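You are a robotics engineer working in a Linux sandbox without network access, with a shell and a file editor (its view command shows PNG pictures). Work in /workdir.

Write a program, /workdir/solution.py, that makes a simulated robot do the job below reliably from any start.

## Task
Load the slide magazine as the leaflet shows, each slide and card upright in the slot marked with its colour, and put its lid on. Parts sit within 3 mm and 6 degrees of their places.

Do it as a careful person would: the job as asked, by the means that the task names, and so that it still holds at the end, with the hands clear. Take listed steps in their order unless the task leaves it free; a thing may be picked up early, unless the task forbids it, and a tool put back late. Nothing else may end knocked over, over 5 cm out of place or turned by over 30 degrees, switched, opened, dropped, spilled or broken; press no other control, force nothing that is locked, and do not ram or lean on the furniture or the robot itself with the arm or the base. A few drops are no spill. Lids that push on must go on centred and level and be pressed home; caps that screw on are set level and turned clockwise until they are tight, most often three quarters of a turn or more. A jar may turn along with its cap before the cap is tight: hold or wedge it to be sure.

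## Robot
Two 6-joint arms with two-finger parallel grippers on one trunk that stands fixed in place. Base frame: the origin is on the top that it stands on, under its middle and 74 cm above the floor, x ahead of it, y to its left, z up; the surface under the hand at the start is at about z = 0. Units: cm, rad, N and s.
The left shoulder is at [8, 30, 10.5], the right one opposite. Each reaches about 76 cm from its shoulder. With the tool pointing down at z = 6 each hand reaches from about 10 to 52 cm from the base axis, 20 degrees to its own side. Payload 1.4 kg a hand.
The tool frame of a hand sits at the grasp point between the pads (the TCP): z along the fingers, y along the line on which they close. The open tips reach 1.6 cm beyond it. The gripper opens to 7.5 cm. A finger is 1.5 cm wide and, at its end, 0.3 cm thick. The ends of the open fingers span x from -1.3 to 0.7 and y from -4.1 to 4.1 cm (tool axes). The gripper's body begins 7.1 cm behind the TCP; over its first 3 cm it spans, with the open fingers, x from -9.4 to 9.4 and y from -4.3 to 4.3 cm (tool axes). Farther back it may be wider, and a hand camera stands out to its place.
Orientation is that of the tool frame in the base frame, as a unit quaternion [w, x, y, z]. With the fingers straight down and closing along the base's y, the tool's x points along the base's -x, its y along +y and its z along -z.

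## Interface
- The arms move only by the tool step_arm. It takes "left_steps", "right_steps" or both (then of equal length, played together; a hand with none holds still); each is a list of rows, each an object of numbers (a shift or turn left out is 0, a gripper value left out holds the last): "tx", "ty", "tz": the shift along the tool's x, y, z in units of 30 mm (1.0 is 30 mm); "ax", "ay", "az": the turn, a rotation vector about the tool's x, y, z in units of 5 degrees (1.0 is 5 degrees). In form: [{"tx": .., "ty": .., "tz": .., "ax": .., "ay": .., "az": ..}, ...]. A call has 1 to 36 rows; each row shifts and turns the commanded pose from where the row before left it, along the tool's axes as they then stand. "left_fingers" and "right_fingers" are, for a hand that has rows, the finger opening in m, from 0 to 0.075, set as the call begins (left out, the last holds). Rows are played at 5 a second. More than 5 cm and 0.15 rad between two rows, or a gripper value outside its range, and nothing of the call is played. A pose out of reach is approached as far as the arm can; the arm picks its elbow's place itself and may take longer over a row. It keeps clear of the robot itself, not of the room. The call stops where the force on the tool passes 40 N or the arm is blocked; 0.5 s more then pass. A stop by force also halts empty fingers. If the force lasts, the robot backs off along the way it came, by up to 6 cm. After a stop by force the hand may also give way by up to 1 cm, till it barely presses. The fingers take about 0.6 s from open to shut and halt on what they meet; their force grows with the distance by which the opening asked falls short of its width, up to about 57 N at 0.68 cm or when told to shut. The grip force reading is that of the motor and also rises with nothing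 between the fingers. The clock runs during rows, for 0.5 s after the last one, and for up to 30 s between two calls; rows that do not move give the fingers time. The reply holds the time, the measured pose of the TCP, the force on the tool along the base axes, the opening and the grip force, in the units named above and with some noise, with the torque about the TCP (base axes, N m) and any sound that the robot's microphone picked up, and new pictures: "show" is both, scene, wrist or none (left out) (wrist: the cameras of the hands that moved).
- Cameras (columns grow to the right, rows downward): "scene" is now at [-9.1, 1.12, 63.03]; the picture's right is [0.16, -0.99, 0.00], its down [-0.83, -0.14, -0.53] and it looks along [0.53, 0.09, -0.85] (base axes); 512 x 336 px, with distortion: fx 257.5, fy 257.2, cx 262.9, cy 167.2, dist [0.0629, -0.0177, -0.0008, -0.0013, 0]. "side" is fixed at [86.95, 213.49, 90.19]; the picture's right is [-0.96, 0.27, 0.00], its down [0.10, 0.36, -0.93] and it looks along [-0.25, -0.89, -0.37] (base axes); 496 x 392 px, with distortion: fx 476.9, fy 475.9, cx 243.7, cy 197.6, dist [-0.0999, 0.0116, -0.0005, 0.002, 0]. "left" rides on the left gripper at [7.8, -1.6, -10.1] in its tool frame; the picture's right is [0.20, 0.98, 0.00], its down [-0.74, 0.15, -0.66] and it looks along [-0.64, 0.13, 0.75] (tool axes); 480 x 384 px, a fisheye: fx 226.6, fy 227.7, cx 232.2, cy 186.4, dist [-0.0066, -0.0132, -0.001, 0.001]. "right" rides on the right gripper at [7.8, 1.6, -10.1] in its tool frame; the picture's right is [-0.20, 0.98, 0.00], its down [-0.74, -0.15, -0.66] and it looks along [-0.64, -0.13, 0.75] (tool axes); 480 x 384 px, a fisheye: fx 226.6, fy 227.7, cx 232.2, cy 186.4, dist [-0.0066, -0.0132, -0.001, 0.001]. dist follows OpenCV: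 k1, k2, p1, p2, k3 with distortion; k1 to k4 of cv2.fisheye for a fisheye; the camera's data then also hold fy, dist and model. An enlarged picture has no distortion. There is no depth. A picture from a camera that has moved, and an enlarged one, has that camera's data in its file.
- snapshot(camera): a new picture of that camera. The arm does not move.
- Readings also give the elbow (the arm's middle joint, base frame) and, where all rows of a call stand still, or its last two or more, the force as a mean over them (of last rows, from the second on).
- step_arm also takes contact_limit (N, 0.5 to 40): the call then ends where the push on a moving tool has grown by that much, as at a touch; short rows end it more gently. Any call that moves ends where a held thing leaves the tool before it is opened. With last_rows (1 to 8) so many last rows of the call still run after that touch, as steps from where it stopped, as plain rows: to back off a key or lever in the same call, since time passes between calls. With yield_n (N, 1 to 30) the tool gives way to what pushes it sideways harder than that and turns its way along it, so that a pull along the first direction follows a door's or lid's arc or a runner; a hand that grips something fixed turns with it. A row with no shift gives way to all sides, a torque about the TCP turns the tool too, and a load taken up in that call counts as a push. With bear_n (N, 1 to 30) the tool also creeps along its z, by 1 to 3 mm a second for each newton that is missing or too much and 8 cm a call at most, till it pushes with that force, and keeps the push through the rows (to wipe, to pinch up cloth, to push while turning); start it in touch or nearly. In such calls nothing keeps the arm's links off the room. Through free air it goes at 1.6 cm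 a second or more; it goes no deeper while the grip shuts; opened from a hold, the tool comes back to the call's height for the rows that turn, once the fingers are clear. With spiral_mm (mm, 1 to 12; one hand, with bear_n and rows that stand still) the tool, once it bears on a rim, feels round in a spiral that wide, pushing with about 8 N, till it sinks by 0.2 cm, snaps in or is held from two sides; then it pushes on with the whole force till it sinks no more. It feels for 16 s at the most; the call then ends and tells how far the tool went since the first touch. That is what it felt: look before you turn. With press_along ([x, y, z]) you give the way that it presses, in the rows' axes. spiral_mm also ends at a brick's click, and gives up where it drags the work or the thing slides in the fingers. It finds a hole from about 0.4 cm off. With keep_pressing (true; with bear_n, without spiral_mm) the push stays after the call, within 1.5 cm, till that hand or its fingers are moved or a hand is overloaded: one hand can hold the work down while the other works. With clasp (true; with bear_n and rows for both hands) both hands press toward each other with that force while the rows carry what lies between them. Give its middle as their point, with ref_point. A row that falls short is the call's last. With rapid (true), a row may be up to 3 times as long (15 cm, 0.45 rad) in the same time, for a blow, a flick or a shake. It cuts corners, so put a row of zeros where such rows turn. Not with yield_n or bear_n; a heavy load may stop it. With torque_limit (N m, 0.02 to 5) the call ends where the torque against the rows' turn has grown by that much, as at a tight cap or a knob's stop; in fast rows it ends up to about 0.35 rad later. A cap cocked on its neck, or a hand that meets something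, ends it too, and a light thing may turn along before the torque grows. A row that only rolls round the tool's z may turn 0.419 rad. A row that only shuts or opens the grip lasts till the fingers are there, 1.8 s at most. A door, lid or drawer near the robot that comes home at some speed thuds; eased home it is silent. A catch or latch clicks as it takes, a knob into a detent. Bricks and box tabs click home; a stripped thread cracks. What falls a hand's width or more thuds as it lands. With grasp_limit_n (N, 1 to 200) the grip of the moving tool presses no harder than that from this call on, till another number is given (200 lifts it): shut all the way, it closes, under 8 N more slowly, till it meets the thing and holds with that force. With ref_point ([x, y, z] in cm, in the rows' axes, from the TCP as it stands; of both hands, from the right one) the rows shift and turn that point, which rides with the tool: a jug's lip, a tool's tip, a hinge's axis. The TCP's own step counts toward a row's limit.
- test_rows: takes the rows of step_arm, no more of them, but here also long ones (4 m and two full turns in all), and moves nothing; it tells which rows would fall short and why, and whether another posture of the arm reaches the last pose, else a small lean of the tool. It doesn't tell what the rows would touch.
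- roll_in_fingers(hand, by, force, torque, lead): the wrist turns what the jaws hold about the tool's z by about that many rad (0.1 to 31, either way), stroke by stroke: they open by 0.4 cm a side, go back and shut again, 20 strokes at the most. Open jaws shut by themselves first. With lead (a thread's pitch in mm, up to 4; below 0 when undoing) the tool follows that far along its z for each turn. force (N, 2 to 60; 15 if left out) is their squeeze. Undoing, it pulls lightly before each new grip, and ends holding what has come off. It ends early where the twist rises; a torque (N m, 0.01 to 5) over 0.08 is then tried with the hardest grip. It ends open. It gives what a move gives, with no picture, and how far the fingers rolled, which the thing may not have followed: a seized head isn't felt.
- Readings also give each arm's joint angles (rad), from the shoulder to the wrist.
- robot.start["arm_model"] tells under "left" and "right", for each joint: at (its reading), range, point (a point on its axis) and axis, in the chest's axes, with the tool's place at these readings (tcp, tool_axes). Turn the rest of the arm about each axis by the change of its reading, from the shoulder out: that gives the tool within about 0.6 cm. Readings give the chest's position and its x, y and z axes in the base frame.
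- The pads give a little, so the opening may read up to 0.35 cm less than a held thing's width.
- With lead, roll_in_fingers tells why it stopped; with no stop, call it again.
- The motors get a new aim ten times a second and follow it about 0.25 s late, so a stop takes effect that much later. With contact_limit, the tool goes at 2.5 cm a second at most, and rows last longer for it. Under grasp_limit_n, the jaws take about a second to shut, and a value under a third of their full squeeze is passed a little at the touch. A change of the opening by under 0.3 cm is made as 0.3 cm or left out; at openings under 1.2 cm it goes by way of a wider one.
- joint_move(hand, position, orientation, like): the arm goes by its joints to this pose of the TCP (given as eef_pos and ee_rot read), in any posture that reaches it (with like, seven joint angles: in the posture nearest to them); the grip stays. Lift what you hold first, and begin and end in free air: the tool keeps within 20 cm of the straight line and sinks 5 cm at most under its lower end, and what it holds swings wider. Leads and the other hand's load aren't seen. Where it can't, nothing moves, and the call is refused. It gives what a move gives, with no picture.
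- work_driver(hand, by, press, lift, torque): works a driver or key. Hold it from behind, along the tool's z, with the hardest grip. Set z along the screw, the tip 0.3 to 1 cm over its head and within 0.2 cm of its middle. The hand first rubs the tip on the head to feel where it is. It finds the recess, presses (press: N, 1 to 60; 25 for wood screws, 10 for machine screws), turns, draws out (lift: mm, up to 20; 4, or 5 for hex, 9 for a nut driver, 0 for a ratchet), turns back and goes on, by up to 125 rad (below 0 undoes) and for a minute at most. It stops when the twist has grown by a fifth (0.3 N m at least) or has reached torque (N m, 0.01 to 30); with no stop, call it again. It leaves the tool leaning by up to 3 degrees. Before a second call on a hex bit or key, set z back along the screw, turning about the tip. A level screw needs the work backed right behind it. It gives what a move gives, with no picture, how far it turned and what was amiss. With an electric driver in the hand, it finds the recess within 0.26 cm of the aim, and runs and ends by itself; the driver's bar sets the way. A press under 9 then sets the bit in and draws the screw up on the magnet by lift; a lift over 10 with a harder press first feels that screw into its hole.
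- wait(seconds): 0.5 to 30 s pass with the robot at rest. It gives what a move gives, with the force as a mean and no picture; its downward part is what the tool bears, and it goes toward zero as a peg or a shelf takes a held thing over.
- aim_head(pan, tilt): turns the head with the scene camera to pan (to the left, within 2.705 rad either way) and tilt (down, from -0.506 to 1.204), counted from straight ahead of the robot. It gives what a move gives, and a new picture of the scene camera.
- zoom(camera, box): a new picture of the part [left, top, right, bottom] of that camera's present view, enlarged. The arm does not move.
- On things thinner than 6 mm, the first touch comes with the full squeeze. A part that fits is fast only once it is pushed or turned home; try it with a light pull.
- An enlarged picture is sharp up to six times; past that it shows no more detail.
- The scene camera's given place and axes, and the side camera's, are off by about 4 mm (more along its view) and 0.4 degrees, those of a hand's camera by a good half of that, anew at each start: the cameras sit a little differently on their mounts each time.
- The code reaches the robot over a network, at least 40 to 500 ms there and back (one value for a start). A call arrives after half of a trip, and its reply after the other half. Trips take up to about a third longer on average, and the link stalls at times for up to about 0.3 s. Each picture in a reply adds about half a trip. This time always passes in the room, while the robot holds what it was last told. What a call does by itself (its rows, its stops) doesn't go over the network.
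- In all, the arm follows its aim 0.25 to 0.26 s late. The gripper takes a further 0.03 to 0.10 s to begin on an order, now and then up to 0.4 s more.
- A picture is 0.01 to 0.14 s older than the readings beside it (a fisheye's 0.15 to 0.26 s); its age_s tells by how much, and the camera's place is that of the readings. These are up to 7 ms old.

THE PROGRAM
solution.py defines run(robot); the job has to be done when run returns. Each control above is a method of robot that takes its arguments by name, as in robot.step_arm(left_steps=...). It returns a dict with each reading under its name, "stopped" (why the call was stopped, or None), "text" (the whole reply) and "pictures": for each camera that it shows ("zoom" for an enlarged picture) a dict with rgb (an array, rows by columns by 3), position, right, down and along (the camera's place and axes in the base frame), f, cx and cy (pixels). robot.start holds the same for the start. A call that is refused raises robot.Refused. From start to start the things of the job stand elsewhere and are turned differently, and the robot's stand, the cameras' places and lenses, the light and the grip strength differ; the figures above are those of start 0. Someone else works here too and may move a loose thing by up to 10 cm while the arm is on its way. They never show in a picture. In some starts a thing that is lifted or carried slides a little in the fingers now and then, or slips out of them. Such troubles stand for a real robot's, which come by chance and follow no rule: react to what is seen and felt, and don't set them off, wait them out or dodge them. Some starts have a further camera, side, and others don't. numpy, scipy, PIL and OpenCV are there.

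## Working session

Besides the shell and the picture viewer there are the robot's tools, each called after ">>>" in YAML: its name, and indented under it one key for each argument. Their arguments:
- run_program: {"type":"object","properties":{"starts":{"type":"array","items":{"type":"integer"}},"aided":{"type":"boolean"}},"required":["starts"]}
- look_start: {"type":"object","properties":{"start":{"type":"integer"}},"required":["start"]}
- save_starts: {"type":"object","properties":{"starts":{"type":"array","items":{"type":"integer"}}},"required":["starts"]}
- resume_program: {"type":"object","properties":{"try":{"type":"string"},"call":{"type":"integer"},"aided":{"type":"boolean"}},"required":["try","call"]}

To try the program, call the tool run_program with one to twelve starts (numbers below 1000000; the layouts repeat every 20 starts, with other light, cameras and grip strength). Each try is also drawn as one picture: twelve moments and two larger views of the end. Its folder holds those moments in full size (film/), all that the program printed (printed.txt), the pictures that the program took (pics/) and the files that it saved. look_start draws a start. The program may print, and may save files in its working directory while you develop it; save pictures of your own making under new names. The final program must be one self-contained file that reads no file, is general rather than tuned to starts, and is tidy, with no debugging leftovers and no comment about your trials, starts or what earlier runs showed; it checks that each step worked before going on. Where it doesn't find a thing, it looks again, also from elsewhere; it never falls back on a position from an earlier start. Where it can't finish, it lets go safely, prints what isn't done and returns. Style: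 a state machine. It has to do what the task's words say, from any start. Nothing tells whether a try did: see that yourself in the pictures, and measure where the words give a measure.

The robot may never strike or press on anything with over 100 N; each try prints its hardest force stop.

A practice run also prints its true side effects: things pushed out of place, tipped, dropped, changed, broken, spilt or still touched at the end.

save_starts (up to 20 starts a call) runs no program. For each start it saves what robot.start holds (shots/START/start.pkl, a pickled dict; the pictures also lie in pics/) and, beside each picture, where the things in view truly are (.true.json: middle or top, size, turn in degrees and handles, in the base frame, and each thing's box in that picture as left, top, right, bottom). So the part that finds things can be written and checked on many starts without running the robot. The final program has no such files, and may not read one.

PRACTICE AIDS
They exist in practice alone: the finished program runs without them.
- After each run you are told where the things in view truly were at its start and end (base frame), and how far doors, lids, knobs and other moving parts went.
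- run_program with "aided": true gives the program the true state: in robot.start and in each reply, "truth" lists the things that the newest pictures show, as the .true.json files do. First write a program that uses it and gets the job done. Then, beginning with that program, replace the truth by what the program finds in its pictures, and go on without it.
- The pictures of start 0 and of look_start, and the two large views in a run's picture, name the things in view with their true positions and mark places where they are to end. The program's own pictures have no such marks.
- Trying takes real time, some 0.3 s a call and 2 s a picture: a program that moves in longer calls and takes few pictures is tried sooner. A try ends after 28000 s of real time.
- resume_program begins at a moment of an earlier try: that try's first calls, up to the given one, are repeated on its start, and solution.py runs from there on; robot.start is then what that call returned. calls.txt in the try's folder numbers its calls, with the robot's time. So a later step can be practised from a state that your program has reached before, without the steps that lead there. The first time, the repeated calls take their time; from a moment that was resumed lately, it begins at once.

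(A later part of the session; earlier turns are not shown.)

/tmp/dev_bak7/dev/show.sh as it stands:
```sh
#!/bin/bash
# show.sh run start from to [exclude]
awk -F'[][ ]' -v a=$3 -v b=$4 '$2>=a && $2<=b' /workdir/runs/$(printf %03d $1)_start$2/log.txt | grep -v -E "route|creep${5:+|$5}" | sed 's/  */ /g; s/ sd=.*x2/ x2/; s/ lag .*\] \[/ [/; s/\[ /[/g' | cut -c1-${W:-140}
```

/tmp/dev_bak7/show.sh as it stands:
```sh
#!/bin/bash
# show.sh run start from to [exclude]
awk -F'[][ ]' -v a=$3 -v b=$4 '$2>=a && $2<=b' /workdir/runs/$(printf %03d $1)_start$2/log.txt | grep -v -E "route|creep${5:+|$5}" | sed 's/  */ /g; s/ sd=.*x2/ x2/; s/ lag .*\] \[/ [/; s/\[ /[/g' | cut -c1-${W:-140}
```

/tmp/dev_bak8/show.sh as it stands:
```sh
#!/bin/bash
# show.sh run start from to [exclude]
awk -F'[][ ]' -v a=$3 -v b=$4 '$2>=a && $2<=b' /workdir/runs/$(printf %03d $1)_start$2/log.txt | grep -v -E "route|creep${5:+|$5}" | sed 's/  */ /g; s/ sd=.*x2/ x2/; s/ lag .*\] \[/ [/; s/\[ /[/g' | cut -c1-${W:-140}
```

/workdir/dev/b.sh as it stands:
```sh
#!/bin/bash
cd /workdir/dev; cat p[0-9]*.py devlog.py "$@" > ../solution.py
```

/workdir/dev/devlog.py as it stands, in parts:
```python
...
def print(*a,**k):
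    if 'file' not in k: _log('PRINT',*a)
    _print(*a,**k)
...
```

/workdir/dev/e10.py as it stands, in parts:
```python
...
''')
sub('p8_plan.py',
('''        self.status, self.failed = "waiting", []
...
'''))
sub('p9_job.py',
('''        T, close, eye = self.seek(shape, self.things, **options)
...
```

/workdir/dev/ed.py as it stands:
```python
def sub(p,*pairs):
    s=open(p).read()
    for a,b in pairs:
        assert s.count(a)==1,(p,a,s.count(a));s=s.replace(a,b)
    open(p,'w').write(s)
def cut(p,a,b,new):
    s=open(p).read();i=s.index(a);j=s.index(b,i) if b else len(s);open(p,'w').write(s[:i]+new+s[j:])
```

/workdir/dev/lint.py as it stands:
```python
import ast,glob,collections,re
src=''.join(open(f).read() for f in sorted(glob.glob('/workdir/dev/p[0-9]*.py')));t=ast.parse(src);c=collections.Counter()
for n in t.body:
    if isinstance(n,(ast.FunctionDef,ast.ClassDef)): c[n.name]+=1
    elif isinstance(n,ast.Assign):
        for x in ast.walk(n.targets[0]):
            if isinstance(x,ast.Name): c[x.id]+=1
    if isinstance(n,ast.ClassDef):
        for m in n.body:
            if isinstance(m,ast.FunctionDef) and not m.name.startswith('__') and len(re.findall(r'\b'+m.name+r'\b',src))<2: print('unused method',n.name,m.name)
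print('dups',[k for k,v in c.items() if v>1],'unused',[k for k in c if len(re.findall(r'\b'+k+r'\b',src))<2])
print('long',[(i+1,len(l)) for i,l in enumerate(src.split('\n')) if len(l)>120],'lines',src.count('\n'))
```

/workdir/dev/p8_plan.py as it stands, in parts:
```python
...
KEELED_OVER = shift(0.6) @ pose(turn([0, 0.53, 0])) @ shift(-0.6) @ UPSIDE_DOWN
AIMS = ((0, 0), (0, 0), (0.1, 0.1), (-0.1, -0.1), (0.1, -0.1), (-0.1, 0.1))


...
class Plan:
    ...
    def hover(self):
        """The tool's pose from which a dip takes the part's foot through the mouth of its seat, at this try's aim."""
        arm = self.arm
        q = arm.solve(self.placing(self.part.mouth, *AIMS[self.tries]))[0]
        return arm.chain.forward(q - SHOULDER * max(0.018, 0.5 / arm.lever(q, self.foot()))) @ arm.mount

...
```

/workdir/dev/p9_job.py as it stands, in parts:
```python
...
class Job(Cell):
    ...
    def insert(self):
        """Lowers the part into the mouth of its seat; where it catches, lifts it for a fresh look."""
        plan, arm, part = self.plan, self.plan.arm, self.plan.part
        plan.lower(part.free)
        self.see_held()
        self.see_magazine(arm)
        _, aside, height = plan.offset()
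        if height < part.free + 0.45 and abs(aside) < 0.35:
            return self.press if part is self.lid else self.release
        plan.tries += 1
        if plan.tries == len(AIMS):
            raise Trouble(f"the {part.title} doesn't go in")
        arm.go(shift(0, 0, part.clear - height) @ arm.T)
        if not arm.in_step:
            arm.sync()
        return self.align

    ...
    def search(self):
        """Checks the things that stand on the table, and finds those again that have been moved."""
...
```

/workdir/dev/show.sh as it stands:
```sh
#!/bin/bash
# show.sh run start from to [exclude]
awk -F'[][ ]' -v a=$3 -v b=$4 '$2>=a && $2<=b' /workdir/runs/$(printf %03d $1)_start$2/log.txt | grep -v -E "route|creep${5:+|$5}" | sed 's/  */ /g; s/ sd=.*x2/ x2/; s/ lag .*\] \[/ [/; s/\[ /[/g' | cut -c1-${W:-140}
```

```bash
cd /workdir/dev; for s in 5413 5506; do echo $s; grep -E "TRY|SET_DOWN|OFFER|PRINT|RELEASE|STOPPED|SOUND" ../runs/042_start$s/log.txt | awk '{if($3=="TRY"){k=$4" "$6$7; if(k!=last){printf "\n%s:",k; last=k}; printf " %s",$5} else if($3=="PRINT") printf " T"; else printf " %s",$3}'; echo; grep -c SYNC ../runs/042_start$s/log.txt; done
```

```text
5413

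brown (0.25,0): 0 1 RELEASE
grey (-0.25,0): 0 RELEASE
pink (0,0.3): 0 1 2 3 RELEASE
green (0,-0.3): 0 RELEASE
purple (0.22,0.2): 0 1 2 3 RELEASE
orange (-0.22,-0.2): 0 1 2 RELEASE
card (0.3,0): 0 1 2 3 RELEASE
black (-0.3,0): 0 1 2 RELEASE
teal (0,0.35): 0 1 2 3 4 5 T 0 1 2 3 4 5 T SET_DOWN 0 1 2 3 4 5 T 0 1 2 3 4 5 T SET_DOWN 0 1 2 3 4 5 T 0 1 2 3 4 5 T SET_DOWN 0 1 2 3 4 5 T 0 1 2 3 4 5 T SET_DOWN 0 1 2 3 4 5 T 0 1 2 3 4 5 T SET_DOWN 0 1 2 3 4 5 T 0 1 2 3 4 RELEASE
red (0.2,-0.25): 0 1 2 3 4 5 T 0 1 2 3 4 5 T SET_DOWN 0 1 2 3 4 5 RELEASE
white (-0.2,0.25): 0 1 2 3 4 5 T 0 1 2 3 4 5 T SET_DOWN 0 1 2 3 4 5 T 0 1 2 3 4 5 T SET_DOWN 0 1 2 3 4 5 T 0 1 2 3 4 5 T SET_DOWN 0 1 2 3 4 5 T SET_DOWN T
50
5506

brown (0.25,0): 0 1 2 3 RELEASE
grey (-0.25,0): 0 RELEASE
pink (0,0.3): 0 1 2 3 4 5 T 0 1 2 3 4 5 T SET_DOWN 0 1 2 3 4 5 T 0 1 2 3 4 RELEASE
green (0,-0.3): 0 1 2 RELEASE
purple (0.22,0.2): 0 1 2 3 RELEASE
orange (-0.22,-0.2): 0 1 RELEASE
card (0.3,0): 0 1 2 3 4 5 T 0 1 2 3 4 5 T SET_DOWN 0 1 2 3 4 5 T 0 1 2 3 4 5 T SET_DOWN 0 1 2 3 4 5 T 0 1 2 3 RELEASE
black (-0.3,0): 0 1 2 RELEASE
teal (0,0.35): 0 1 2 3 4 5 T 0 1 2 3 4 5 T SET_DOWN 0 1 2 3 4 5 T 0 1 2 3 4 5 T SET_DOWN 0 1 2 3 4 RELEASE
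red (0.2,-0.25): 0 1 2 3 4 5 RELEASE
white (-0.2,0.25): 0 1 2 3 4 5 T 0 1 2 3 4 RELEASE
blue (0.2,0): 0 1 2 3 RELEASE
yellow (-0.2,0): 0 1 RELEASE
card (0,-0.3): 0 1 2 3 4 5 T 0 1 2 3 4 5 RELEASE
lid (0.3,0.3): 0 1 2 3 RELEASE T
42
```

```bash
cd /workdir/dev; cat > st3.py <<'E'
import re,collections
A=((0, 0), (0, 0), (0.1, 0.1), (-0.1, -0.1), (0.1, -0.1), (-0.1, 0.1))
R=collections.defaultdict(lambda:[0,0])
for s in (5413,5506):
    last=None
    for l in open(f'../runs/042_start{s}/log.txt'):
        m=re.search(r'TRY (\w+) (\d) \((.*), (.*)\)',l)
        if m and m[1]!='lid':
            a=A[int(m[2])];last=(round(abs(a[0]+float(m[3])),2),round(abs(a[1]+float(m[4])),2));R[last][1]+=1
        elif m: last=None
        if 'RELEASE' in l and last: R[last][0]+=1
for k in sorted(R): print(k,R[k])
E
python3 st3.py; grep -B8 -A3 "SYNC" ../runs/042_start5413/log.txt | grep -v -E "#|creep" | sed 's/  */ /g' | grep -E "SYNC" | awk '{print $1,$2,$4,$5,$6,$7,$8,$9,$10,$11}' | head -30
```

```text
(0.0, 0.3) [1, 17]
(0.0, 0.35) [0, 34]
(0.1, 0.1) [1, 1]
(0.1, 0.15) [3, 13]
(0.1, 0.2) [4, 14]
(0.1, 0.25) [2, 34]
(0.1, 0.35) [0, 13]
(0.1, 0.4) [0, 12]
(0.1, 0.45) [0, 32]
(0.12, 0.1) [3, 3]
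(0.15, 0.1) [1, 1]
(0.2, 0.0) [1, 4]
(0.2, 0.1) [4, 14]
(0.2, 0.25) [0, 26]
(0.22, 0.2) [1, 8]
(0.25, 0.0) [3, 6]
(0.3, 0.0) [0, 18]
(0.3, 0.1) [0, 1]
(0.3, 0.15) [0, 13]
(0.3, 0.35) [0, 12]
(0.32, 0.3) [0, 2]
(0.35, 0.1) [0, 1]
(0.4, 0.1) [0, 12]
[4 4s] left [-1 1 -1 1 0 0] 
[6 9s] right [ 0 -1 1 0 1 0]
[8 14s] right [ -2 -6 10 -23 -5 -9]
[77 156s] right [ 0 26 -30 20 0 -2]
[92 185s] right [ -1 -7 13 7 -13 -14]
[299 576s] right [10 8 0 15 11 12] 
[347 650s] right [-22 -11 18 -23 2 -25] 
[393 731s] right [ -1 -12 19 4 -11 -5]
[474 857s] right [ 4 31 9 -7 5 7]
[477 868s] right [-29 -11 -11 -24 -33 -9] 
[517 934s] right [ 2 11 -14 10 -6 -5]
[556 989s] right [ 4 38 4 -5 4 6]
[564 1015s] right [-5 18 9 12 1 14] 
[652 1155s] right [ 6 37 6 0 5 7]
[744 1306s] right [-1 38 3 -4 -2 1] 
[747 1317s] right [ 4 -7 -11 -23 0 -13]
[838 1469s] right [ 3 31 12 -8 5 7]
[841 1482s] right [-24 -9 -12 -23 -12 11] 
[882 1549s] right [ 4 31 -24 11 0 0]
[910 1591s] right [ 3 14 -18 10 1 1]
[922 1606s] right [-1 37 7 -5 4 6] 
[1015 1766s] right [ 3 35 8 -8 -1 7]
[1094 1900s] right [-3 40 5 -3 4 6] 
[1097 1911s] right [-21 -4 -16 -23 -23 -11] 
[1104 1928s] right [-7 17 9 14 -1 10] 
[1188 2063s] right [ 5 32 7 -8 5 7]
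[1196 2090s] right [ 0 13 13 8 9 3]
[1266 2195s] right [ 0 59 2 0 7 8]
[1269 2206s] right [ 6 -7 -15 -26 5 -8]
[1303 2268s] right [ 17 44 -31 53 0 26]
```

```bash
cd /workdir/dev; export OMP_NUM_THREADS=1; cat > /tmp/e.py <<'E'
from ed import sub
sub('p8_plan.py',
('''AIMS = ((0, 0), (0, 0), (0.1, 0.1), (-0.1, -0.1), (0.1, -0.1), (-0.1, 0.1))
''','''AIMS = (((0, 0), (0, 0), (0.1, 0.1), (-0.1, -0.1), (0.1, -0.1), (-0.1, 0.1)),
        ((0, 0), (0, 0), (0, 0.2), (0, -0.2), (0.2, 0), (-0.2, 0)))
'''),
('''*AIMS[self.tries]))''','''*AIMS[self.part.hitches % 2][self.tries]))'''))
sub('p9_job.py',('''len(AIMS):''','''len(AIMS[0]):'''))
E
PYTHONPATH=. python3 /tmp/e.py; python3 lint.py; ./b.sh; ./mall.sh $(seq 0 18); (timeout 3000 python3 fuzz.py 20 36 > /tmp/fuzz2.out 2>&1 &)
```

```text
dups [] unused []
long [] lines 2261
1: 0 stops; l l l l l l l l l l l l l l l The magazine is loaded and its lid is on. 
0: 0 stops; l l l l l l l l l l l l l l l The magazine is loaded and its lid is on. 
2: 0 stops; l(bro 2.8) l l l l l l l(bla 4.0) l l l l l l l The magazine is loaded and its lid is on. 
3: 0 stops; l l l l l l l l l l l l l l l The magazine is loaded and its lid is on. 
4: 0 stops; r r r r r r r r r r r r r r r The magazine is loaded and its lid is on. 
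5: 0 stops; r r r r r r r r r r r r r r r The magazine is loaded and its lid is on. 
6: 0 stops; l l l l l l(ora 3.2) l l l l l l l l l The magazine is loaded and its lid is on. 
7: 0 stops; r r r r r r r r r r r r r r r The magazine is loaded and its lid is on. 
8: 0 stops; l l l l l l l l l l l l l l l The magazine is loaded and its lid is on. 
9: 0 stops; r r r r rE(pur 4.6) r r r r r r r r r r The magazine is loaded and its lid is on. 
10: 0 stops; l lE(gre 4.2) l(pin 3.0) l l l l l l lE(red 4.6) l l l l l The magazine is loaded and its lid is on. 
11: 0 stops; l l l l l l l l l l l l l l l The magazine is loaded and its lid is on. 
12: 0 stops; l l l l l l l l l l l l l l l The magazine is loaded and its lid is on. 
13: 0 stops; r r r r r l l l r l r r r r r The magazine is loaded and its lid is on. 
14: 0 stops; l l l l l l l l l l l l l l r(lid 4.9) The magazine is loaded and its lid is on. 
15: 0 stops; l l l l l l l l l l l l l l l The magazine is loaded and its lid is on. 
16: 0 stops; l l(gre 4.0) l(pin 3.3) l l l l l l lE(red 4.3) l l l l l The magazine is loaded and its lid is on. 
18: 0 stops; l l l l l l l l l l l l l l l The magazine is loaded and its lid is on. 
17: 5 stops; r r r r r r r rE(bla 4.2) r(tea 3.1) r r r rE(yel 5.6) r r(lid 5.1) l(lid 2.5) The magazine is loaded and its lid is on. 
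```

```bash
cd /workdir/dev; cat /tmp/fuzz2.out | tail -30; pgrep -af fuzz; cmp <(cat p[0-9]*.py devlog.py) ../solution.py && echo devlog-build
```

```text
20 17 0.06 20 troubles, held=[False, False] tap=1 retr=3 offer=3 ['the right arm was stopped: force', 'no'] | Not in place: black slide, tea
21 13 0.01 3 troubles, held=[False, False] tap=0 retr=0 offer=0  | The magazine is loaded and its
22 2 0.03 15 troubles, held=[False, False] tap=0 retr=0 offer=0  | The magazine is loaded and its
23 10 0.06 22 troubles, held=[False, False] tap=0 retr=1 offer=3 ['the left arm was stopped: force', 'no'] | Not in place: red slide, white
24 14 0.01 5 troubles, held=[False, False] tap=0 retr=0 offer=0  | The magazine is loaded and its
25 0 0.03 11 troubles, held=[False, False] tap=0 retr=1 offer=1  | The magazine is loaded and its
26 9 0.06 20 troubles, held=[False, False] tap=0 retr=2 offer=1 ["the magazine isn't where it was", 'no'] | Not in place: card, lid
27 17 0.01 1 troubles, held=[False, False] tap=0 retr=0 offer=0  | The magazine is loaded and its
28 4 0.03 8 troubles, held=[False, False] tap=0 retr=1 offer=1  | The magazine is loaded and its
29 16 0.06 12 troubles, held=[False, False] tap=1 retr=1 offer=0  | The magazine is loaded and its
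30 17 0.01 3 troubles, held=[False, False] tap=0 retr=1 offer=1  | The magazine is loaded and its
31 13 0.03 12 troubles, held=[False, False] tap=1 retr=1 offer=1  | The magazine is loaded and its
32 2 0.06 20 troubles, held=[False, False] tap=0 retr=4 offer=1 ['no', "the yellow slide can't be brought to its place"] | Not in place: yellow slide, ca
33 10 0.01 3 troubles, held=[False, False] tap=0 retr=1 offer=0  | The magazine is loaded and its
34 14 0.03 13 troubles, held=[False, False] tap=2 retr=0 offer=0  | The magazine is loaded and its
35 0 0.06 20 troubles, held=[False, False] tap=0 retr=3 offer=4 ["the magazine isn't where it was", 'no'] | Not in place: card, black slid
devlog-build
```

>>> run_program:
  starts: [5613,5709,5810,5916,6017,6114,6202,6306,6418,6505,6607,6700]

```text
start 5613: the program ran to its end; ended at 1098 s after 507 calls; force stops 0; side effects: none; picture: runs/043_start5613/film.png
truly, at the start (base frame, cm): slide magazine middle [13.7, -5.4, 1.9], turned 178.0 degrees; index card middle [25.8, -40.4, 3.8], turned -89.0 degrees; yellow slide middle [25.4, -24.4, 3.3], turned -89.0 degrees; blue slide middle [25.6, -32.4, 3.3], turned -89.0 degrees; white slide middle [32.1, -28.3, 4.5], turned -89.0 degrees; red slide middle [37.0, 25.8, 4.5], turned -111.0 degrees; teal slide middle [31.9, -20.3, 4.5], turned -89.0 degrees; black slide middle [25.2, -16.4, 3.3], turned -89.0 degrees; index card middle [29.4, 24.5, 3.8], turned -111.0 degrees; orange slide middle [32.3, 31.9, 3.3], turned -111.0 degrees; purple slide middle [32.3, -36.3, 4.5], turned -89.0 degrees; green slide middle [26.5, 17.0, 3.3], turned -111.0 degrees; pink slide middle [31.2, 10.9, 4.5], turned -111.0 degrees; grey slide middle [34.1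, 18.3, 4.5], turned -111.0 degrees; brown slide middle [23.6, 9.5, 3.3], turned -111.0 degrees; magazine lid middle [49.8, -41.4, 3.6], turned -84.0 degrees
truly, at the end (base frame, cm): slide magazine middle [13.7, -5.4, 1.9], turned 178.0 degrees; index card middle [13.7, -6.6, 4.6], turned -2.0 degrees; yellow slide middle [13.7, -1.7, 4.1], turned 178.0 degrees; blue slide middle [13.7, -2.6, 4.1], turned -1.0 degrees; white slide middle [13.7, -3.4, 4.1], turned 178.0 degrees; red slide middle [13.8, -4.2, 4.1], turned 178.0 degrees; teal slide middle [13.7, -4.9, 4.1], turned 178.0 degrees; black slide middle [13.7, -5.8, 4.1], turned -2.0 degrees; index card middle [13.8, -0.9, 4.6], turned 178.0 degrees; orange slide middle [13.6, -7.3, 4.1], turned 178.0 degrees; purple slide middle [13.6, -8.2, 4.1], turned -2.0 degrees; green slide middle [13.6, -9.0, 4.1], turned 178.0 degrees; pink slide middle [13.6, -9.7, 4.1], turned 178.0 degrees; grey slide middle [13.6, -10.5, 4.1], turned 178.0 degrees; brown slide middle [13.6, -11.4, 4.1], turned 178.0 degrees; magazine lid middle [13.7, -6.2, 6.2], turned -2.0 degrees
Trouble: the right arm was stopped: stopped in row 7 (right hand): the held thing left the tool; the commanded pose is now the measured one
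The magazine is loaded and its lid is on.

start 5709: the program ran to its end; ended at 1160 s after 591 calls; force stops 0; side effects: none; picture: runs/043_start5709/film.png
truly, at the start (base frame, cm): slide magazine middle [42.5, -14.6, 1.9], turned -53.0 degrees; index card middle [66.2, -44.3, 3.8], turned -49.0 degrees; yellow slide middle [55.7, -32.2, 3.3], turned -49.0 degrees; blue slide middle [61.0, -38.2, 3.3], turned -49.0 degrees; white slide middle [63.3, -30.9, 4.5], turned -49.0 degrees; red slide middle [16.3, 6.8, 4.5], turned -32.0 degrees; teal slide middle [58.1, -24.8, 4.5], turned -49.0 degrees; black slide middle [50.5, -26.1, 3.3], turned -49.0 degrees; index card middle [16.3, -0.9, 3.8], turned -32.0 degrees; orange slide middle [9.5, 3.3, 3.3], turned -32.0 degrees; purple slide middle [68.6, -36.9, 4.5], turned -49.0 degrees; green slide middle [23.1, -5.1, 3.3], turned -32.0 degrees; pink slide middle [30.0, -1.6, 4.5], turned -32.0 degrees; grey slide middle [23.2, 2.6, 4.5], turned -32.0 degrees; brown slide middle [29.9, -9.3, 3.3], turned -32.0 degrees; magazine lid middle [44.7, -38.8, 3.6], turned -141.0 degrees
truly, at the end (base frame, cm): slide magazine middle [42.5, -14.5, 1.9], turned -53.0 degrees; index card middle [38.9, -17.3, 4.6], turned -53.0 degrees; yellow slide middle [39.5, -16.7, 4.1], turned -53.0 degrees; blue slide middle [40.1, -16.2, 4.1], turned -53.0 degrees; white slide middle [40.8, -15.8, 4.1], turned -53.0 degrees; red slide middle [41.4, -15.3, 4.1], turned 127.0 degrees; teal slide middle [42.1, -14.8, 4.1], turned -53.0 degrees; black slide middle [42.7, -14.3, 4.1], turned -53.0 degrees; index card middle [43.3, -13.8, 4.6], turned 127.0 degrees; orange slide middle [44.0, -13.3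, 4.1], turned 127.0 degrees; purple slide middle [44.7, -12.9, 4.1], turned -53.0 degrees; green slide middle [45.2, -12.4, 4.1], turned 127.0 degrees; pink slide middle [45.9, -11.9, 4.1], turned -53.0 degrees; grey slide middle [46.6, -11.5, 4.1], turned 127.0 degrees; brown slide middle [47.2, -10.9, 4.1], turned -53.0 degrees; magazine lid middle [43.0, -14.1, 6.2], turned -53.0 degrees
Trouble: the purple slide can't be seated as it is held
The magazine is loaded and its lid is on.

start 5810: the program ran to its end; ended at 3214 s after 923 calls; force stops 0; side effects: none; picture: runs/043_start5810/film.png
truly, at the start (base frame, cm): slide magazine middle [30.7, 31.5, 1.9], turned -131.0 degrees; index card middle [11.3, -2.3, 3.8], turned -133.0 degrees; yellow slide middle [22.3, 9.3, 3.3], turned -133.0 degrees; blue slide middle [16.8, 3.5, 3.3], turned -133.0 degrees; white slide middle [24.3, 1.9, 4.5], turned -133.0 degrees; red slide middle [70.4, 37.1, 4.5], turned -122.0 degrees; teal slide middle [29.8, 7.7, 4.5], turned -133.0 degrees; black slide middle [27.8, 15.1, 3.3], turned -133.0 degrees; index card middle [62.7, 37.2, 3.8], turned -122.0 degrees; orange slide middle [67.0, 44.0, 3.3], turned -122.0 degrees; purple slide middle [18.8, -3.9, 4.5], turned -133.0 degrees; green slide middle [58.5, 30.5, 3.3], turned -122.0 degrees; pink slide middle [61.9, 23.6, 4.5], turned -122.0 degrees; grey slide middle [66.2, 30.3, 4.5], turned -122.0 degrees; brown slide middle [54.2, 23.7, 3.3], turned -122.0 degrees; magazine lid middle [32.4, -13.6, 3.6], turned -72.0 degrees
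truly, at the end (base frame, cm): slide magazine middle [30.7, 31.4, 1.9], turned -131.0 degrees; index card middle [31.6, 30.7, 4.6], turned 49.0 degrees; yellow slide middle [22.3, 9.4, 3.3], turned -134.0 degrees; blue slide middle [16.7, 3.6, 3.3], turned -134.0 degrees; white slide middle [24.3, 1.9, 4.5], turned -134.0 degrees; red slide middle [28.6, 33.3, 5.1], turned -118.0 degrees; teal slide middle [30.4, 31.7, 4.1], turned -131.0 degrees; black slide middle [31.0, 31.3, 4.1], turned -131.0 degrees; index card middle [63.0, 37.0, 3.8], turned -121.0 degrees; orange slide middle [32.1, 30.1, 4.1], turned -131.0 degrees; purple slide middle [32.8, 29.7, 4.1], turned 49.0 degrees; green slide middle [33.5, 29.1, 4.1], turned -131.0 degrees; pink slide middle [34.0, 28.6, 4.1], turned -131.0 degrees; grey slide middle [34.6, 28.1, 4.1], turned -131.0 degrees; brown slide middle [35.2, 27.5, 4.1], turned -131.0 degrees; magazine lid middle [32.4, -13.6, 3.6], turned -72.0 degrees
Trouble: the left arm was stopped: stopped in row 20 (left hand): the held thing left the tool; the commanded pose is now the measured one
Trouble: the red slide isn't in its seat
Trouble: the red slide isn't where it was
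Trouble: the fingers missed the red slide
Trouble: the red slide can't be brought to its place
Trouble: the red slide has moved
The red slide isn't in sight.
Trouble: the fingers missed the red slide
The red slide isn't in sight.
Not in place: red slide, white slide, blue slide, yellow slide, card, lid

start 5916: the program ran to its end; ended at 945 s after 422 calls; force stops 0; side effects: none; picture: runs/043_start5916/film.png
truly, at the start (base frame, cm): slide magazine middle [37.9, 18.8, 1.9], turned -142.0 degrees; index card middle [12.0, -8.5, 3.8], turned -130.0 degrees; yellow slide middle [22.3, 3.8, 3.3], turned -130.0 degrees; blue slide middle [17.2, -2.3, 3.3], turned -130.0 degrees; white slide middle [24.8, -3.5, 4.5], turned -130.0 degrees; red slide middle [69.0, 35.7, 4.5], turned -123.0 degrees; teal slide middle [29.9, 2.7, 4.5], turned -130.0 degrees; black slide middle [27.4, 10.0, 3.3], turned -130.0 degrees; index card middle [61.3, 36.0, 3.8], turned -123.0 degrees; orange slide middle [65.7, 42.7, 3.3], turned -123.0 degrees; purple slide middle [19.7, -9.6, 4.5], turned -130.0 degrees; green slide middle [56.9, 29.3, 3.3], turned -123.0 degrees; pink slide middle [60.2, 22.3, 4.5], turned -123.0 degrees; grey slide middle [64.6, 29.0, 4.5], turned -123.0 degrees; brown slide middle [52.5, 22.6, 3.3], turned -123.0 degrees; magazine lid middle [32.3, -16.2, 3.6], turned -175.0 degrees
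truly, at the end (base frame, cm): slide magazine middle [37.9, 18.7, 1.9], turned -142.0 degrees; index card middle [38.6, 17.9, 4.6], turned 38.0 degrees; yellow slide middle [35.6, 21.6, 4.1], turned 38.0 degrees; blue slide middle [36.1, 21.0, 4.1], turned 38.0 degrees; white slide middle [36.7, 20.3, 4.1], turned 39.0 degrees; red slide middle [37.1, 19.7, 4.1], turned -142.0 degrees; teal slide middle [37.7, 19.1, 4.1], turned 39.0 degrees; black slide middle [38.1, 18.4, 4.1], turned 39.0 degrees; index card middle [35.1, 22.2, 4.6], turned -142.0 degrees; orange slide middle [39.1, 17.2, 4.1], turned -142.0 degrees; purple slide middle [39.6, 16.6, 4.1], turned 38.0 degrees; green slide middle [40.1, 15.9, 4.1], turned -141.0 degrees; pink slide middle [40.5, 15.3, 4.1], turned -142.0 degrees; grey slide middle [41.0, 14.7, 4.1], turned -142.0 degrees; brown slide middle [41.6, 14.0, 4.1], turned -142.0 degrees; magazine lid middle [38.4, 18.1, 6.2], turned -142.0 degrees
The magazine is loaded and its lid is on.

start 6017: the program ran to its end; ended at 1685 s after 847 calls; force stops 0; side effects: none; picture: runs/043_start6017/film.png
truly, at the start (base frame, cm): slide magazine middle [20.0, -20.9, 1.9], turned -138.0 degrees; index card middle [61.3, -46.8, 3.8], turned -16.0 degrees; yellow slide middle [45.9, -42.4, 3.3], turned -16.0 degrees; blue slide middle [53.6, -44.6, 3.3], turned -16.0 degrees; white slide middle [51.6, -37.2, 4.5], turned -16.0 degrees; red slide middle [20.7, 3.5, 4.5], turned -31.0 degrees; teal slide middle [43.9, -35.0, 4.5], turned -16.0 degrees; black slide middle [38.3, -40.2, 3.3], turned -16.0 degrees; index card middle [20.8, -4.2, 3.8], turned -31.0 degrees; orange slide middle [13.9, -0.2, 3.3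], turned -31.0 degrees; purple slide middle [59.3, -39.4, 4.5], turned -16.0 degrees; green slide middle [27.7, -8.3, 3.3], turned -31.0 degrees; pink slide middle [34.5, -4.7, 4.5], turned -31.0 degrees; grey slide middle [27.6, -0.6, 4.5], turned -31.0 degrees; brown slide middle [34.6, -12.4, 3.3], turned -31.0 degrees; magazine lid middle [74.1, -30.0, 3.6], turned 86.0 degrees
truly, at the end (base frame, cm): slide magazine middle [20.0, -20.9, 1.9], turned -138.0 degrees; index card middle [17.0, -17.7, 4.6], turned 42.0 degrees; yellow slide middle [17.5, -18.2, 4.1], turned 42.0 degrees; blue slide middle [18.1, -18.8, 4.1], turned 42.0 degrees; white slide middle [18.6, -19.3, 4.1], turned -138.0 degrees; red slide middle [19.1, -20.0, 4.1], turned 42.0 degrees; teal slide middle [19.7, -20.6, 4.1], turned -138.0 degrees; black slide middle [20.2, -21.2, 4.1], turned 42.0 degrees; index card middle [20.7, -21.8, 4.6], turned 42.0 degrees; orange slide middle [21.3, -22.4, 4.1], turned 42.0 degrees; purple slide middle [21.8, -22.9, 4.1], turned 42.0 degrees; green slide middle [22.4, -23.5, 4.1], turned -138.0 degrees; pink slide middle [22.9, -24.1, 4.1], turned -138.0 degrees; grey slide middle [23.4, -24.8, 4.1], turned -138.0 degrees; brown slide middle [23.9, -25.4, 4.1], turned 42.0 degrees; magazine lid middle [20.5, -21.6, 6.2], turned 42.0 degrees
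Trouble: the white slide doesn't go in
Trouble: the white slide doesn't go in
Trouble: the left hand doesn't see the white slide
Trouble: the white slide doesn't go in
Trouble: the white slide stands beside its seat
Trouble: the white slide can't be brought to its place
The magazine is loaded and its lid is on.

start 6114: the program ran to its end; ended at 943 s after 437 calls; force stops 0; side effects: none; picture: runs/043_start6114/film.png
truly, at the start (base frame, cm): slide magazine middle [43.5, 13.9, 1.9], turned -129.0 degrees; index card middle [10.4, -3.3, 3.8], turned -134.0 degrees; yellow slide middle [21.5, 8.1, 3.3], turned -134.0 degrees; blue slide middle [16.0, 2.4, 3.3], turned -134.0 degrees; white slide middle [23.5, 0.7, 4.5], turned -134.0 degrees; red slide middle [58.6, 44.4, 4.5], turned -113.0 degrees; teal slide middle [29.1, 6.4, 4.5], turned -134.0 degrees; black slide middle [27.1, 13.9, 3.3], turned -134.0 degrees; index card middle [50.9, 43.3, 3.8], turned -113.0 degrees; orange slide middle [54.1, 50.7, 3.3], turned -113.0 degrees; purple slide middle [17.9, -5.1, 4.5], turned -134.0 degrees; green slide middle [47.8, 36.0, 3.3], turned -113.0 degrees; pink slide middle [52.2, 29.7, 4.5], turned -113.0 degrees; grey slide middle [55.4, 37.0, 4.5], turned -113.0 degrees; brown slide middle [44.6, 28.7, 3.3], turned -113.0 degrees; magazine lid middle [36.0, -16.9, 3.6], turned 109.0 degrees
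truly, at the end (base frame, cm): slide magazine middle [43.5, 13.9, 1.9], turned -129.0 degrees; index card middle [40.1, 16.7, 4.6], turned 51.0 degrees; yellow slide middle [40.7, 16.3, 4.1], turned 51.0 degrees; blue slide middle [41.3, 15.7, 4.1], turned 51.0 degrees; white slide middle [41.9, 15.2, 4.1], turned 51.0 degrees; red slide middle [42.5, 14.6, 4.1], turned -129.0 degrees; teal slide middle [43.1, 14.1, 4.1], turned 51.0 degrees; black slide middle [43.8, 13.7, 4.1], turned -129.0 degrees; index card middle [44.4, 13.2, 4.6], turned -129.0 degrees; orange slide middle [45.0, 12.6, 4.1], turned -129.0 degrees; purple slide middle [45.7, 12.2, 4.1], turned 51.0 degrees; green slide middle [46.3, 11.7, 4.1], turned -129.0 degrees; pink slide middle [46.9, 11.2, 4.1], turned -129.0 degrees; grey slide middle [47.5, 10.7, 4.1], turned -129.0 degrees; brown slide middle [48.1, 10.1, 4.1], turned -129.0 degrees; magazine lid middle [44.1, 13.4, 6.2], turned -129.0 degrees
The magazine is loaded and its lid is on.

start 6202: the program ran to its end; ended at 1085 s after 485 calls; force stops 0; side effects: none; picture: runs/043_start6202/film.png
truly, at the start (base frame, cm): slide magazine middle [23.0, 29.5, 1.9], turned -85.0 degrees; index card middle [9.4, -3.5, 3.8], turned -116.0 degrees; yellow slide middle [16.3, 11.0, 3.3], turned -116.0 degrees; blue slide middle [12.9, 3.8, 3.3], turned -116.0 degrees; white slide middle [20.5, 4.5, 4.5], turned -116.0 degrees; red slide middle [26.4, 59.6, 4.5], turned -118.0 degrees; teal slide middle [24.0, 11.7, 4.5], turned -116.0 degrees; black slide middle [19.8, 18.2, 3.3], turned -116.0 degrees; index card middle [18.7, 59.2, 3.8], turned -118.0 degrees; orange slide middle [22.4, 66.3, 3.3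], turned -118.0 degrees; purple slide middle [17.1, -2.7, 4.5], turned -116.0 degrees; green slide middle [15.0, 52.1, 3.3], turned -118.0 degrees; pink slide middle [18.9, 45.5, 4.5], turned -118.0 degrees; grey slide middle [22.7, 52.6, 4.5], turned -118.0 degrees; brown slide middle [11.2, 45.0, 3.3], turned -118.0 degrees; magazine lid middle [38.9, 4.7, 3.6], turned -130.0 degrees
truly, at the end (base frame, cm): slide magazine middle [23.1, 29.5, 1.9], turned -85.0 degrees; index card middle [24.2, 29.6, 4.6], turned -85.0 degrees; yellow slide middle [19.4, 29.3, 4.1], turned -85.0 degrees; blue slide middle [20.2, 29.3, 4.1], turned -85.0 degrees; white slide middle [21.0, 29.4, 4.1], turned -85.0 degrees; red slide middle [21.8, 29.5, 4.1], turned 95.0 degrees; teal slide middle [22.6, 29.5, 4.1], turned -85.0 degrees; black slide middle [23.4, 29.6, 4.1], turned -85.0 degrees; index card middle [18.6, 29.1, 4.6], turned 94.0 degrees; orange slide middle [25.0, 29.8, 4.1], turned 95.0 degrees; purple slide middle [25.8, 29.7, 4.1], turned -85.0 degrees; green slide middle [26.6, 29.9, 4.1], turned 95.0 degrees; pink slide middle [27.4, 29.9, 4.1], turned 95.0 degrees; grey slide middle [28.2, 30.0, 4.1], turned 95.0 degrees; brown slide middle [29.0, 30.1, 4.1], turned -85.0 degrees; magazine lid middle [23.8, 29.6, 6.2], turned -85.0 degrees
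The magazine is loaded and its lid is on.

start 6306: the program ran to its end; ended at 1145 s after 496 calls; force stops 0; side effects: none; picture: runs/043_start6306/film.png
truly, at the start (base frame, cm): slide magazine middle [40.2, 16.1, 1.9], turned -140.0 degrees; index card middle [12.5, -5.3, 3.8], turned -135.0 degrees; yellow slide middle [23.7, 6.1, 3.3], turned -135.0 degrees; blue slide middle [18.1, 0.4, 3.3], turned -135.0 degrees; white slide middle [25.6, -1.4, 4.5], turned -135.0 degrees; red slide middle [68.6, 37.3, 4.5], turned -136.0 degrees; teal slide middle [31.2, 4.2, 4.5], turned -135.0 degrees; black slide middle [29.4, 11.7, 3.3], turned -135.0 degrees; index card middle [61.1, 39.3, 3.8], turned -136.0 degrees; orange slide middle [66.9, 44.9, 3.3], turned -136.0 degrees; purple slide middle [20.0, -7.1, 4.5], turned -135.0 degrees; green slide middle [55.3, 33.8, 3.3], turned -136.0 degrees; pink slide middle [57.0, 26.3, 4.5], turned -136.0 degrees; grey slide middle [62.8, 31.8, 4.5], turned -136.0 degrees; brown slide middle [49.6, 28.3, 3.3], turned -136.0 degrees; magazine lid middle [32.3, -20.5, 3.6], turned -92.0 degrees
truly, at the end (base frame, cm): slide magazine middle [40.2, 16.0, 1.9], turned -140.0 degrees; index card middle [41.0, 15.2, 4.6], turned 40.0 degrees; yellow slide middle [37.8, 18.8, 4.1], turned 40.0 degrees; blue slide middle [38.3, 18.2, 4.1], turned 40.0 degrees; white slide middle [38.9, 17.6, 4.1], turned 40.0 degrees; red slide middle [39.4, 17.0, 4.1], turned -140.0 degrees; teal slide middle [39.9, 16.4, 4.1], turned 40.0 degrees; black slide middle [40.4, 15.8, 4.1], turned -140.0 degrees; index card middle [37.3, 19.4, 4.6], turned -140.0 degrees; orange slide middle [41.4, 14.5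, 4.1], turned -140.0 degrees; purple slide middle [41.9, 13.9, 4.1], turned 40.0 degrees; green slide middle [42.4, 13.3, 4.1], turned -140.0 degrees; pink slide middle [42.9, 12.7, 4.1], turned -140.0 degrees; grey slide middle [43.5, 12.1, 4.1], turned -140.0 degrees; brown slide middle [44.0, 11.4, 4.1], turned -140.0 degrees; magazine lid middle [40.7, 15.4, 6.2], turned 40.0 degrees
The magazine is loaded and its lid is on.

start 6418: the program ran to its end; ended at 999 s after 446 calls; force stops 0; side effects: none; picture: runs/043_start6418/film.png
truly, at the start (base frame, cm): slide magazine middle [35.2, 13.1, 1.9], turned -137.0 degrees; index card middle [4.2, -7.8, 3.8], turned -134.0 degrees; yellow slide middle [15.3, 3.7, 3.3], turned -134.0 degrees; blue slide middle [9.7, -2.0, 3.3], turned -134.0 degrees; white slide middle [17.3, -3.7, 4.5], turned -134.0 degrees; red slide middle [54.5, 44.5, 4.5], turned -126.0 degrees; teal slide middle [22.8, 2.1, 4.5], turned -134.0 degrees; black slide middle [20.8, 9.5, 3.3], turned -134.0 degrees; index card middle [46.8, 45.1, 3.8], turned -126.0 degrees; orange slide middle [51.4, 51.6, 3.3], turned -126.0 degrees; purple slide middle [11.8, -9.5, 4.5], turned -134.0 degrees; green slide middle [42.1, 38.6, 3.3], turned -126.0 degrees; pink slide middle [45.1, 31.5, 4.5], turned -126.0 degrees; grey slide middle [49.8, 38.0, 4.5], turned -126.0 degrees; brown slide middle [37.4, 32.1, 3.3], turned -126.0 degrees; magazine lid middle [24.7, -15.4, 3.6], turned 79.0 degrees
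truly, at the end (base frame, cm): slide magazine middle [35.2, 13.1, 1.9], turned -137.0 degrees; index card middle [36.0, 12.3, 4.6], turned 43.0 degrees; yellow slide middle [32.8, 15.8, 4.1], turned 43.0 degrees; blue slide middle [33.2, 15.2, 4.1], turned 43.0 degrees; white slide middle [33.8, 14.7, 4.1], turned 43.0 degrees; red slide middle [34.4, 14.0, 4.1], turned -137.0 degrees; teal slide middle [34.9, 13.5, 4.1], turned 43.0 degrees; black slide middle [35.5, 12.9, 4.1], turned 43.0 degrees; index card middle [32.2, 16.4, 4.6], turned -137.0 degrees; orange slide middle [36.6, 11.7, 4.1], turned -137.0 degrees; purple slide middle [37.0, 11.1, 4.1], turned 43.0 degrees; green slide middle [37.7, 10.6, 4.1], turned -137.0 degrees; pink slide middle [38.2, 9.9, 4.1], turned -137.0 degrees; grey slide middle [38.7, 9.3, 4.1], turned -137.0 degrees; brown slide middle [39.3, 8.7, 4.1], turned -137.0 degrees; magazine lid middle [35.7, 12.6, 6.2], turned 43.0 degrees
The magazine is loaded and its lid is on.

start 6505: the program ran to its end; ended at 812 s after 441 calls; force stops 0; side effects: none; picture: runs/043_start6505/film.png
truly, at the start (base frame, cm): slide magazine middle [34.8, -21.5, 1.9], turned -38.0 degrees; index card middle [55.0, -56.6, 3.8], turned -46.0 degrees; yellow slide middle [43.9, -45.1, 3.3], turned -46.0 degrees; blue slide middle [49.5, -50.9, 3.3], turned -46.0 degrees; white slide middle [51.5, -43.4, 4.5], turned -46.0 degrees; red slide middle [16.3, 5.3, 4.5], turned -38.0 degrees; teal slide middle [45.9, -37.7, 4.5], turned -46.0 degrees; black slide middle [38.4, -39.4, 3.3], turned -46.0 degrees; index card middle [15.4, -2.4, 3.8], turned -38.0 degrees; orange slide middle [9.1, 2.6, 3.3], turned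 -38.0 degrees; purple slide middle [57.0, -49.2, 4.5], turned -46.0 degrees; green slide middle [21.7, -7.3, 3.3], turned -38.0 degrees; pink slide middle [28.9, -4.6, 4.5], turned -38.0 degrees; grey slide middle [22.6, 0.4, 4.5], turned -38.0 degrees; brown slide middle [28.0, -12.2, 3.3], turned -38.0 degrees; magazine lid middle [66.1, -38.8, 3.6], turned 30.0 degrees
truly, at the end (base frame, cm): slide magazine middle [34.8, -21.5, 1.9], turned -39.0 degrees; index card middle [32.1, -24.9, 4.6], turned -39.0 degrees; yellow slide middle [32.6, -24.4, 4.1], turned -39.0 degrees; blue slide middle [33.1, -23.7, 4.1], turned -39.0 degrees; white slide middle [33.5, -23.0, 4.1], turned -39.0 degrees; red slide middle [34.1, -22.5, 4.1], turned 141.0 degrees; teal slide middle [34.5, -21.8, 4.1], turned -39.0 degrees; black slide middle [35.0, -21.2, 4.1], turned -39.0 degrees; index card middle [35.5, -20.6, 4.6], turned 141.0 degrees; orange slide middle [36.1, -20.0, 4.1], turned 141.0 degrees; purple slide middle [36.5, -19.3, 4.1], turned -39.0 degrees; green slide middle [37.0, -18.7, 4.1], turned 141.0 degrees; pink slide middle [37.5, -18.0, 4.1], turned -39.0 degrees; grey slide middle [38.0, -17.4, 4.1], turned 141.0 degrees; brown slide middle [38.5, -16.8, 4.1], turned -39.0 degrees; magazine lid middle [35.3, -20.8, 6.2], turned -39.0 degrees
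The magazine is loaded and its lid is on.

start 6607: the program ran to its end; ended at 827 s after 420 calls; force stops 0; side effects: none; picture: runs/043_start6607/film.png
truly, at the start (base frame, cm): slide magazine middle [37.3, -20.7, 1.9], turned -48.0 degrees; index card middle [60.5, -48.9, 3.8], turned -38.0 degrees; yellow slide middle [47.9, -39.0, 3.3], turned -38.0 degrees; blue slide middle [54.2, -44.0, 3.3], turned -38.0 degrees; white slide middle [55.2, -36.3, 4.5], turned -38.0 degrees; red slide middle [13.4, 8.1, 4.5], turned -34.0 degrees; teal slide middle [48.9, -31.4, 4.5], turned -38.0 degrees; black slide middle [41.6, -34.1, 3.3], turned -38.0 degrees; index card middle [13.1, 0.4, 3.8], turned -34.0 degrees; orange slide middle [6.4, 4.8, 3.3], turned -34.0 degrees; purple slide middle [61.4, -41.3, 4.5], turned -38.0 degrees; green slide middle [19.7, -4.1, 3.3], turned -34.0 degrees; pink slide middle [26.7, -0.9, 4.5], turned -34.0 degrees; grey slide middle [20.1, 3.6, 4.5], turned -34.0 degrees; brown slide middle [26.4, -8.6, 3.3], turned -34.0 degrees; magazine lid middle [64.6, -32.1, 3.6], turned 47.0 degrees
truly, at the end (base frame, cm): slide magazine middle [37.3, -20.7, 1.9], turned -49.0 degrees; index card middle [34.0, -23.7, 4.6], turned -49.0 degrees; yellow slide middle [34.6, -23.1, 4.1], turned -49.0 degrees; blue slide middle [35.1, -22.5, 4.1], turned -49.0 degrees; white slide middle [35.8, -22.1, 4.1], turned -49.0 degrees; red slide middle [36.4, -21.6, 4.1], turned 131.0 degrees; teal slide middle [37.0, -21.1, 4.1], turned -49.0 degrees; black slide middle [37.6, -20.5, 4.1], turned -49.0 degrees; index card middle [38.1, -19.9, 4.6], turned 131.0 degrees; orange slide middle [38.8, -19.4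, 4.1], turned 131.0 degrees; purple slide middle [39.3, -18.9, 4.1], turned -49.0 degrees; green slide middle [40.0, -18.4, 4.1], turned 132.0 degrees; pink slide middle [40.5, -17.8, 4.1], turned 131.0 degrees; grey slide middle [41.2, -17.3, 4.1], turned 132.0 degrees; brown slide middle [41.8, -16.8, 4.1], turned -49.0 degrees; magazine lid middle [37.9, -20.3, 6.2], turned 131.0 degrees
The magazine is loaded and its lid is on.

start 6700: the program ran to its end; ended at 916 s after 481 calls; force stops 0; side effects: none; picture: runs/043_start6700/film.png
truly, at the start (base frame, cm): slide magazine middle [36.6, 18.8, 1.9], turned -133.0 degrees; index card middle [11.4, -4.8, 3.8], turned -136.0 degrees; yellow slide middle [23.0, 6.2, 3.3], turned -136.0 degrees; blue slide middle [17.2, 0.7, 3.3], turned -136.0 degrees; white slide middle [24.6, -1.3, 4.5], turned -136.0 degrees; red slide middle [65.6, 32.6, 4.5], turned -151.0 degrees; teal slide middle [30.4, 4.2, 4.5], turned -136.0 degrees; black slide middle [28.7, 11.8, 3.3], turned -136.0 degrees; index card middle [58.9, 36.5, 3.8], turned -151.0 degrees; orange slide middle [65.9, 40.3, 3.3], turned -151.0 degrees; purple slide middle [18.8, -6.8, 4.5], turned -136.0 degrees; green slide middle [51.9, 32.6, 3.3], turned -151.0 degrees; pink slide middle [51.6, 24.9, 4.5], turned -151.0 degrees; grey slide middle [58.6, 28.8, 4.5], turned -151.0 degrees; brown slide middle [44.9, 28.7, 3.3], turned -151.0 degrees; magazine lid middle [29.6, -13.2, 3.6], turned 132.0 degrees
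truly, at the end (base frame, cm): slide magazine middle [36.7, 18.7, 1.9], turned -133.0 degrees; index card middle [37.4, 17.9, 4.6], turned 47.0 degrees; yellow slide middle [34.0, 21.3, 4.1], turned 47.0 degrees; blue slide middle [34.5, 20.6, 4.1], turned 47.0 degrees; white slide middle [35.1, 20.1, 4.1], turned 47.0 degrees; red slide middle [35.8, 19.6, 4.1], turned -133.0 degrees; teal slide middle [36.3, 19.1, 4.1], turned -133.0 degrees; black slide middle [36.9, 18.4, 4.1], turned -133.0 degrees; index card middle [33.4, 21.7, 4.6], turned -133.0 degrees; orange slide middle [38.0, 17.4, 4.1], turned -133.0 degrees; purple slide middle [38.6, 16.8, 4.1], turned 47.0 degrees; green slide middle [39.2, 16.3, 4.1], turned -133.0 degrees; pink slide middle [39.8, 15.7, 4.1], turned -133.0 degrees; grey slide middle [40.4, 15.2, 4.1], turned -133.0 degrees; brown slide middle [41.0, 14.7, 4.1], turned -133.0 degrees; magazine lid middle [37.2, 18.2, 6.2], turned -133.0 degrees
The magazine is loaded and its lid is on.
```

```bash
cd /workdir/dev; grep -n -E "PRINT|STOPPED|SOUND" ../runs/043_start5810/log.txt | cut -c1-170; a=$(grep -m1 "APPROACH left red" ../runs/043_start5810/log.txt | sed 's/\[\([0-9]*\).*/\1/'); W=190 ./show.sh 43 5810 $a $((a+330)) "#|dip|nudge" | head -90
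```

```text
423:[288 546s] STOPPED step_arm stopped in row 20 (left hand): the held thing left the tool; the commanded pose is now the measured one
424:[288 546s] PRINT Trouble: the left arm was stopped: stopped in row 20 (left hand): the held thing left the tool; the commanded pose is now the measured one
456:[304 574s] PRINT Trouble: the red slide isn't in its seat
582:[415 1072s] PRINT Trouble: the red slide isn't where it was
704:[528 1549s] PRINT Trouble: the fingers missed the red slide
809:[631 1934s] PRINT Trouble: the red slide can't be brought to its place
934:[735 2416s] PRINT Trouble: the red slide has moved
1036:[826 2794s] PRINT The red slide isn't in sight.
1054:[836 2846s] PRINT Trouble: the fingers missed the red slide
1153:[922 3182s] PRINT The red slide isn't in sight.
1156:[923 3214s] PRINT Not in place: red slide, white slide, blue slide, yellow slide, card, lid
[275 515s] CHOOSE left teal op=0.84 off=[-0.01 -0.06 -0.14 0.5 -0.1 -0.04] DONE
[275 515s] APPROACH left red op=0.84 grip=[-0. -1.42 2.64 -87.26 87.26 55.59] cost=4.61 q=[-0.29 0.91 1.08 0.19 0.84 -0.43]
[281 529s] GRASP left red op=7.0
[287 541s] CARRY left red op=4.91 off=[-30.44 27.79 6. -1.45 -0.73 9.14]
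[288 546s] STOPPED step_arm stopped in row 20 (left hand): the held thing left the tool; the commanded pose is now the measured one
[288 546s] PRINT Trouble: the left arm was stopped: stopped in row 20 (left hand): the held thing left the tool; the commanded pose is now the measured one
[288 546s] RECOVER left red op=3.12 off=[0.14 -1.5 6.74 -0.26 0.41 -0.26]
[291 553s] SEARCH left red op=5.61 off=[0. 0. 0. 0. 0. 0.]
[295 553s] CHOOSE left red op=5.61 off=[0. 0. 0. 0. 0. 0.]
[295 553s] INSPECT left red op=5.61 off=[0. 0. 0. 0. 0. 0.]
[304 574s] PRINT Trouble: the red slide isn't in its seat
[304 574s] RECOVER left red op=5.61 off=[0. 0. 0. 0. 0. 0.]
[308 584s] SEARCH left red op=5.61 off=[0. 0. 0. 0. 0. 0.]
[312 584s] RETRIEVE left red op=5.61 off=[0. 0. 0. 0. 0. 0.]
[413 1056s] CHOOSE left red op=7.5
[413 1056s] APPROACH left red op=7.5 grip=[0. 1.42 2.64 87.26 87.26 -55.59] cost=5.00 q=[0.39 0.27 2.01 1.27 2.26 0.22]
[415 1072s] PRINT Trouble: the red slide isn't where it was
[415 1072s] RECOVER left red op=7.19
[417 1078s] SEARCH left red op=6.91
[421 1078s] RETRIEVE left red op=6.91
[522 1518s] CHOOSE left red op=7.5
[522 1518s] APPROACH left red op=7.5 grip=[-0.47 0. 3.15 0. 160. -0. ] cost=0.90 q=[0.56 -0.31 2.49 0.95 2.24 -1.15]
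[526 1541s] GRASP left red op=2.4
[528 1549s] PRINT Trouble: the fingers missed the red slide
[528 1549s] RECOVER left red op=0.0
[534 1561s] SEARCH left red op=0.99
[538 1561s] RETRIEVE left red op=0.99
```

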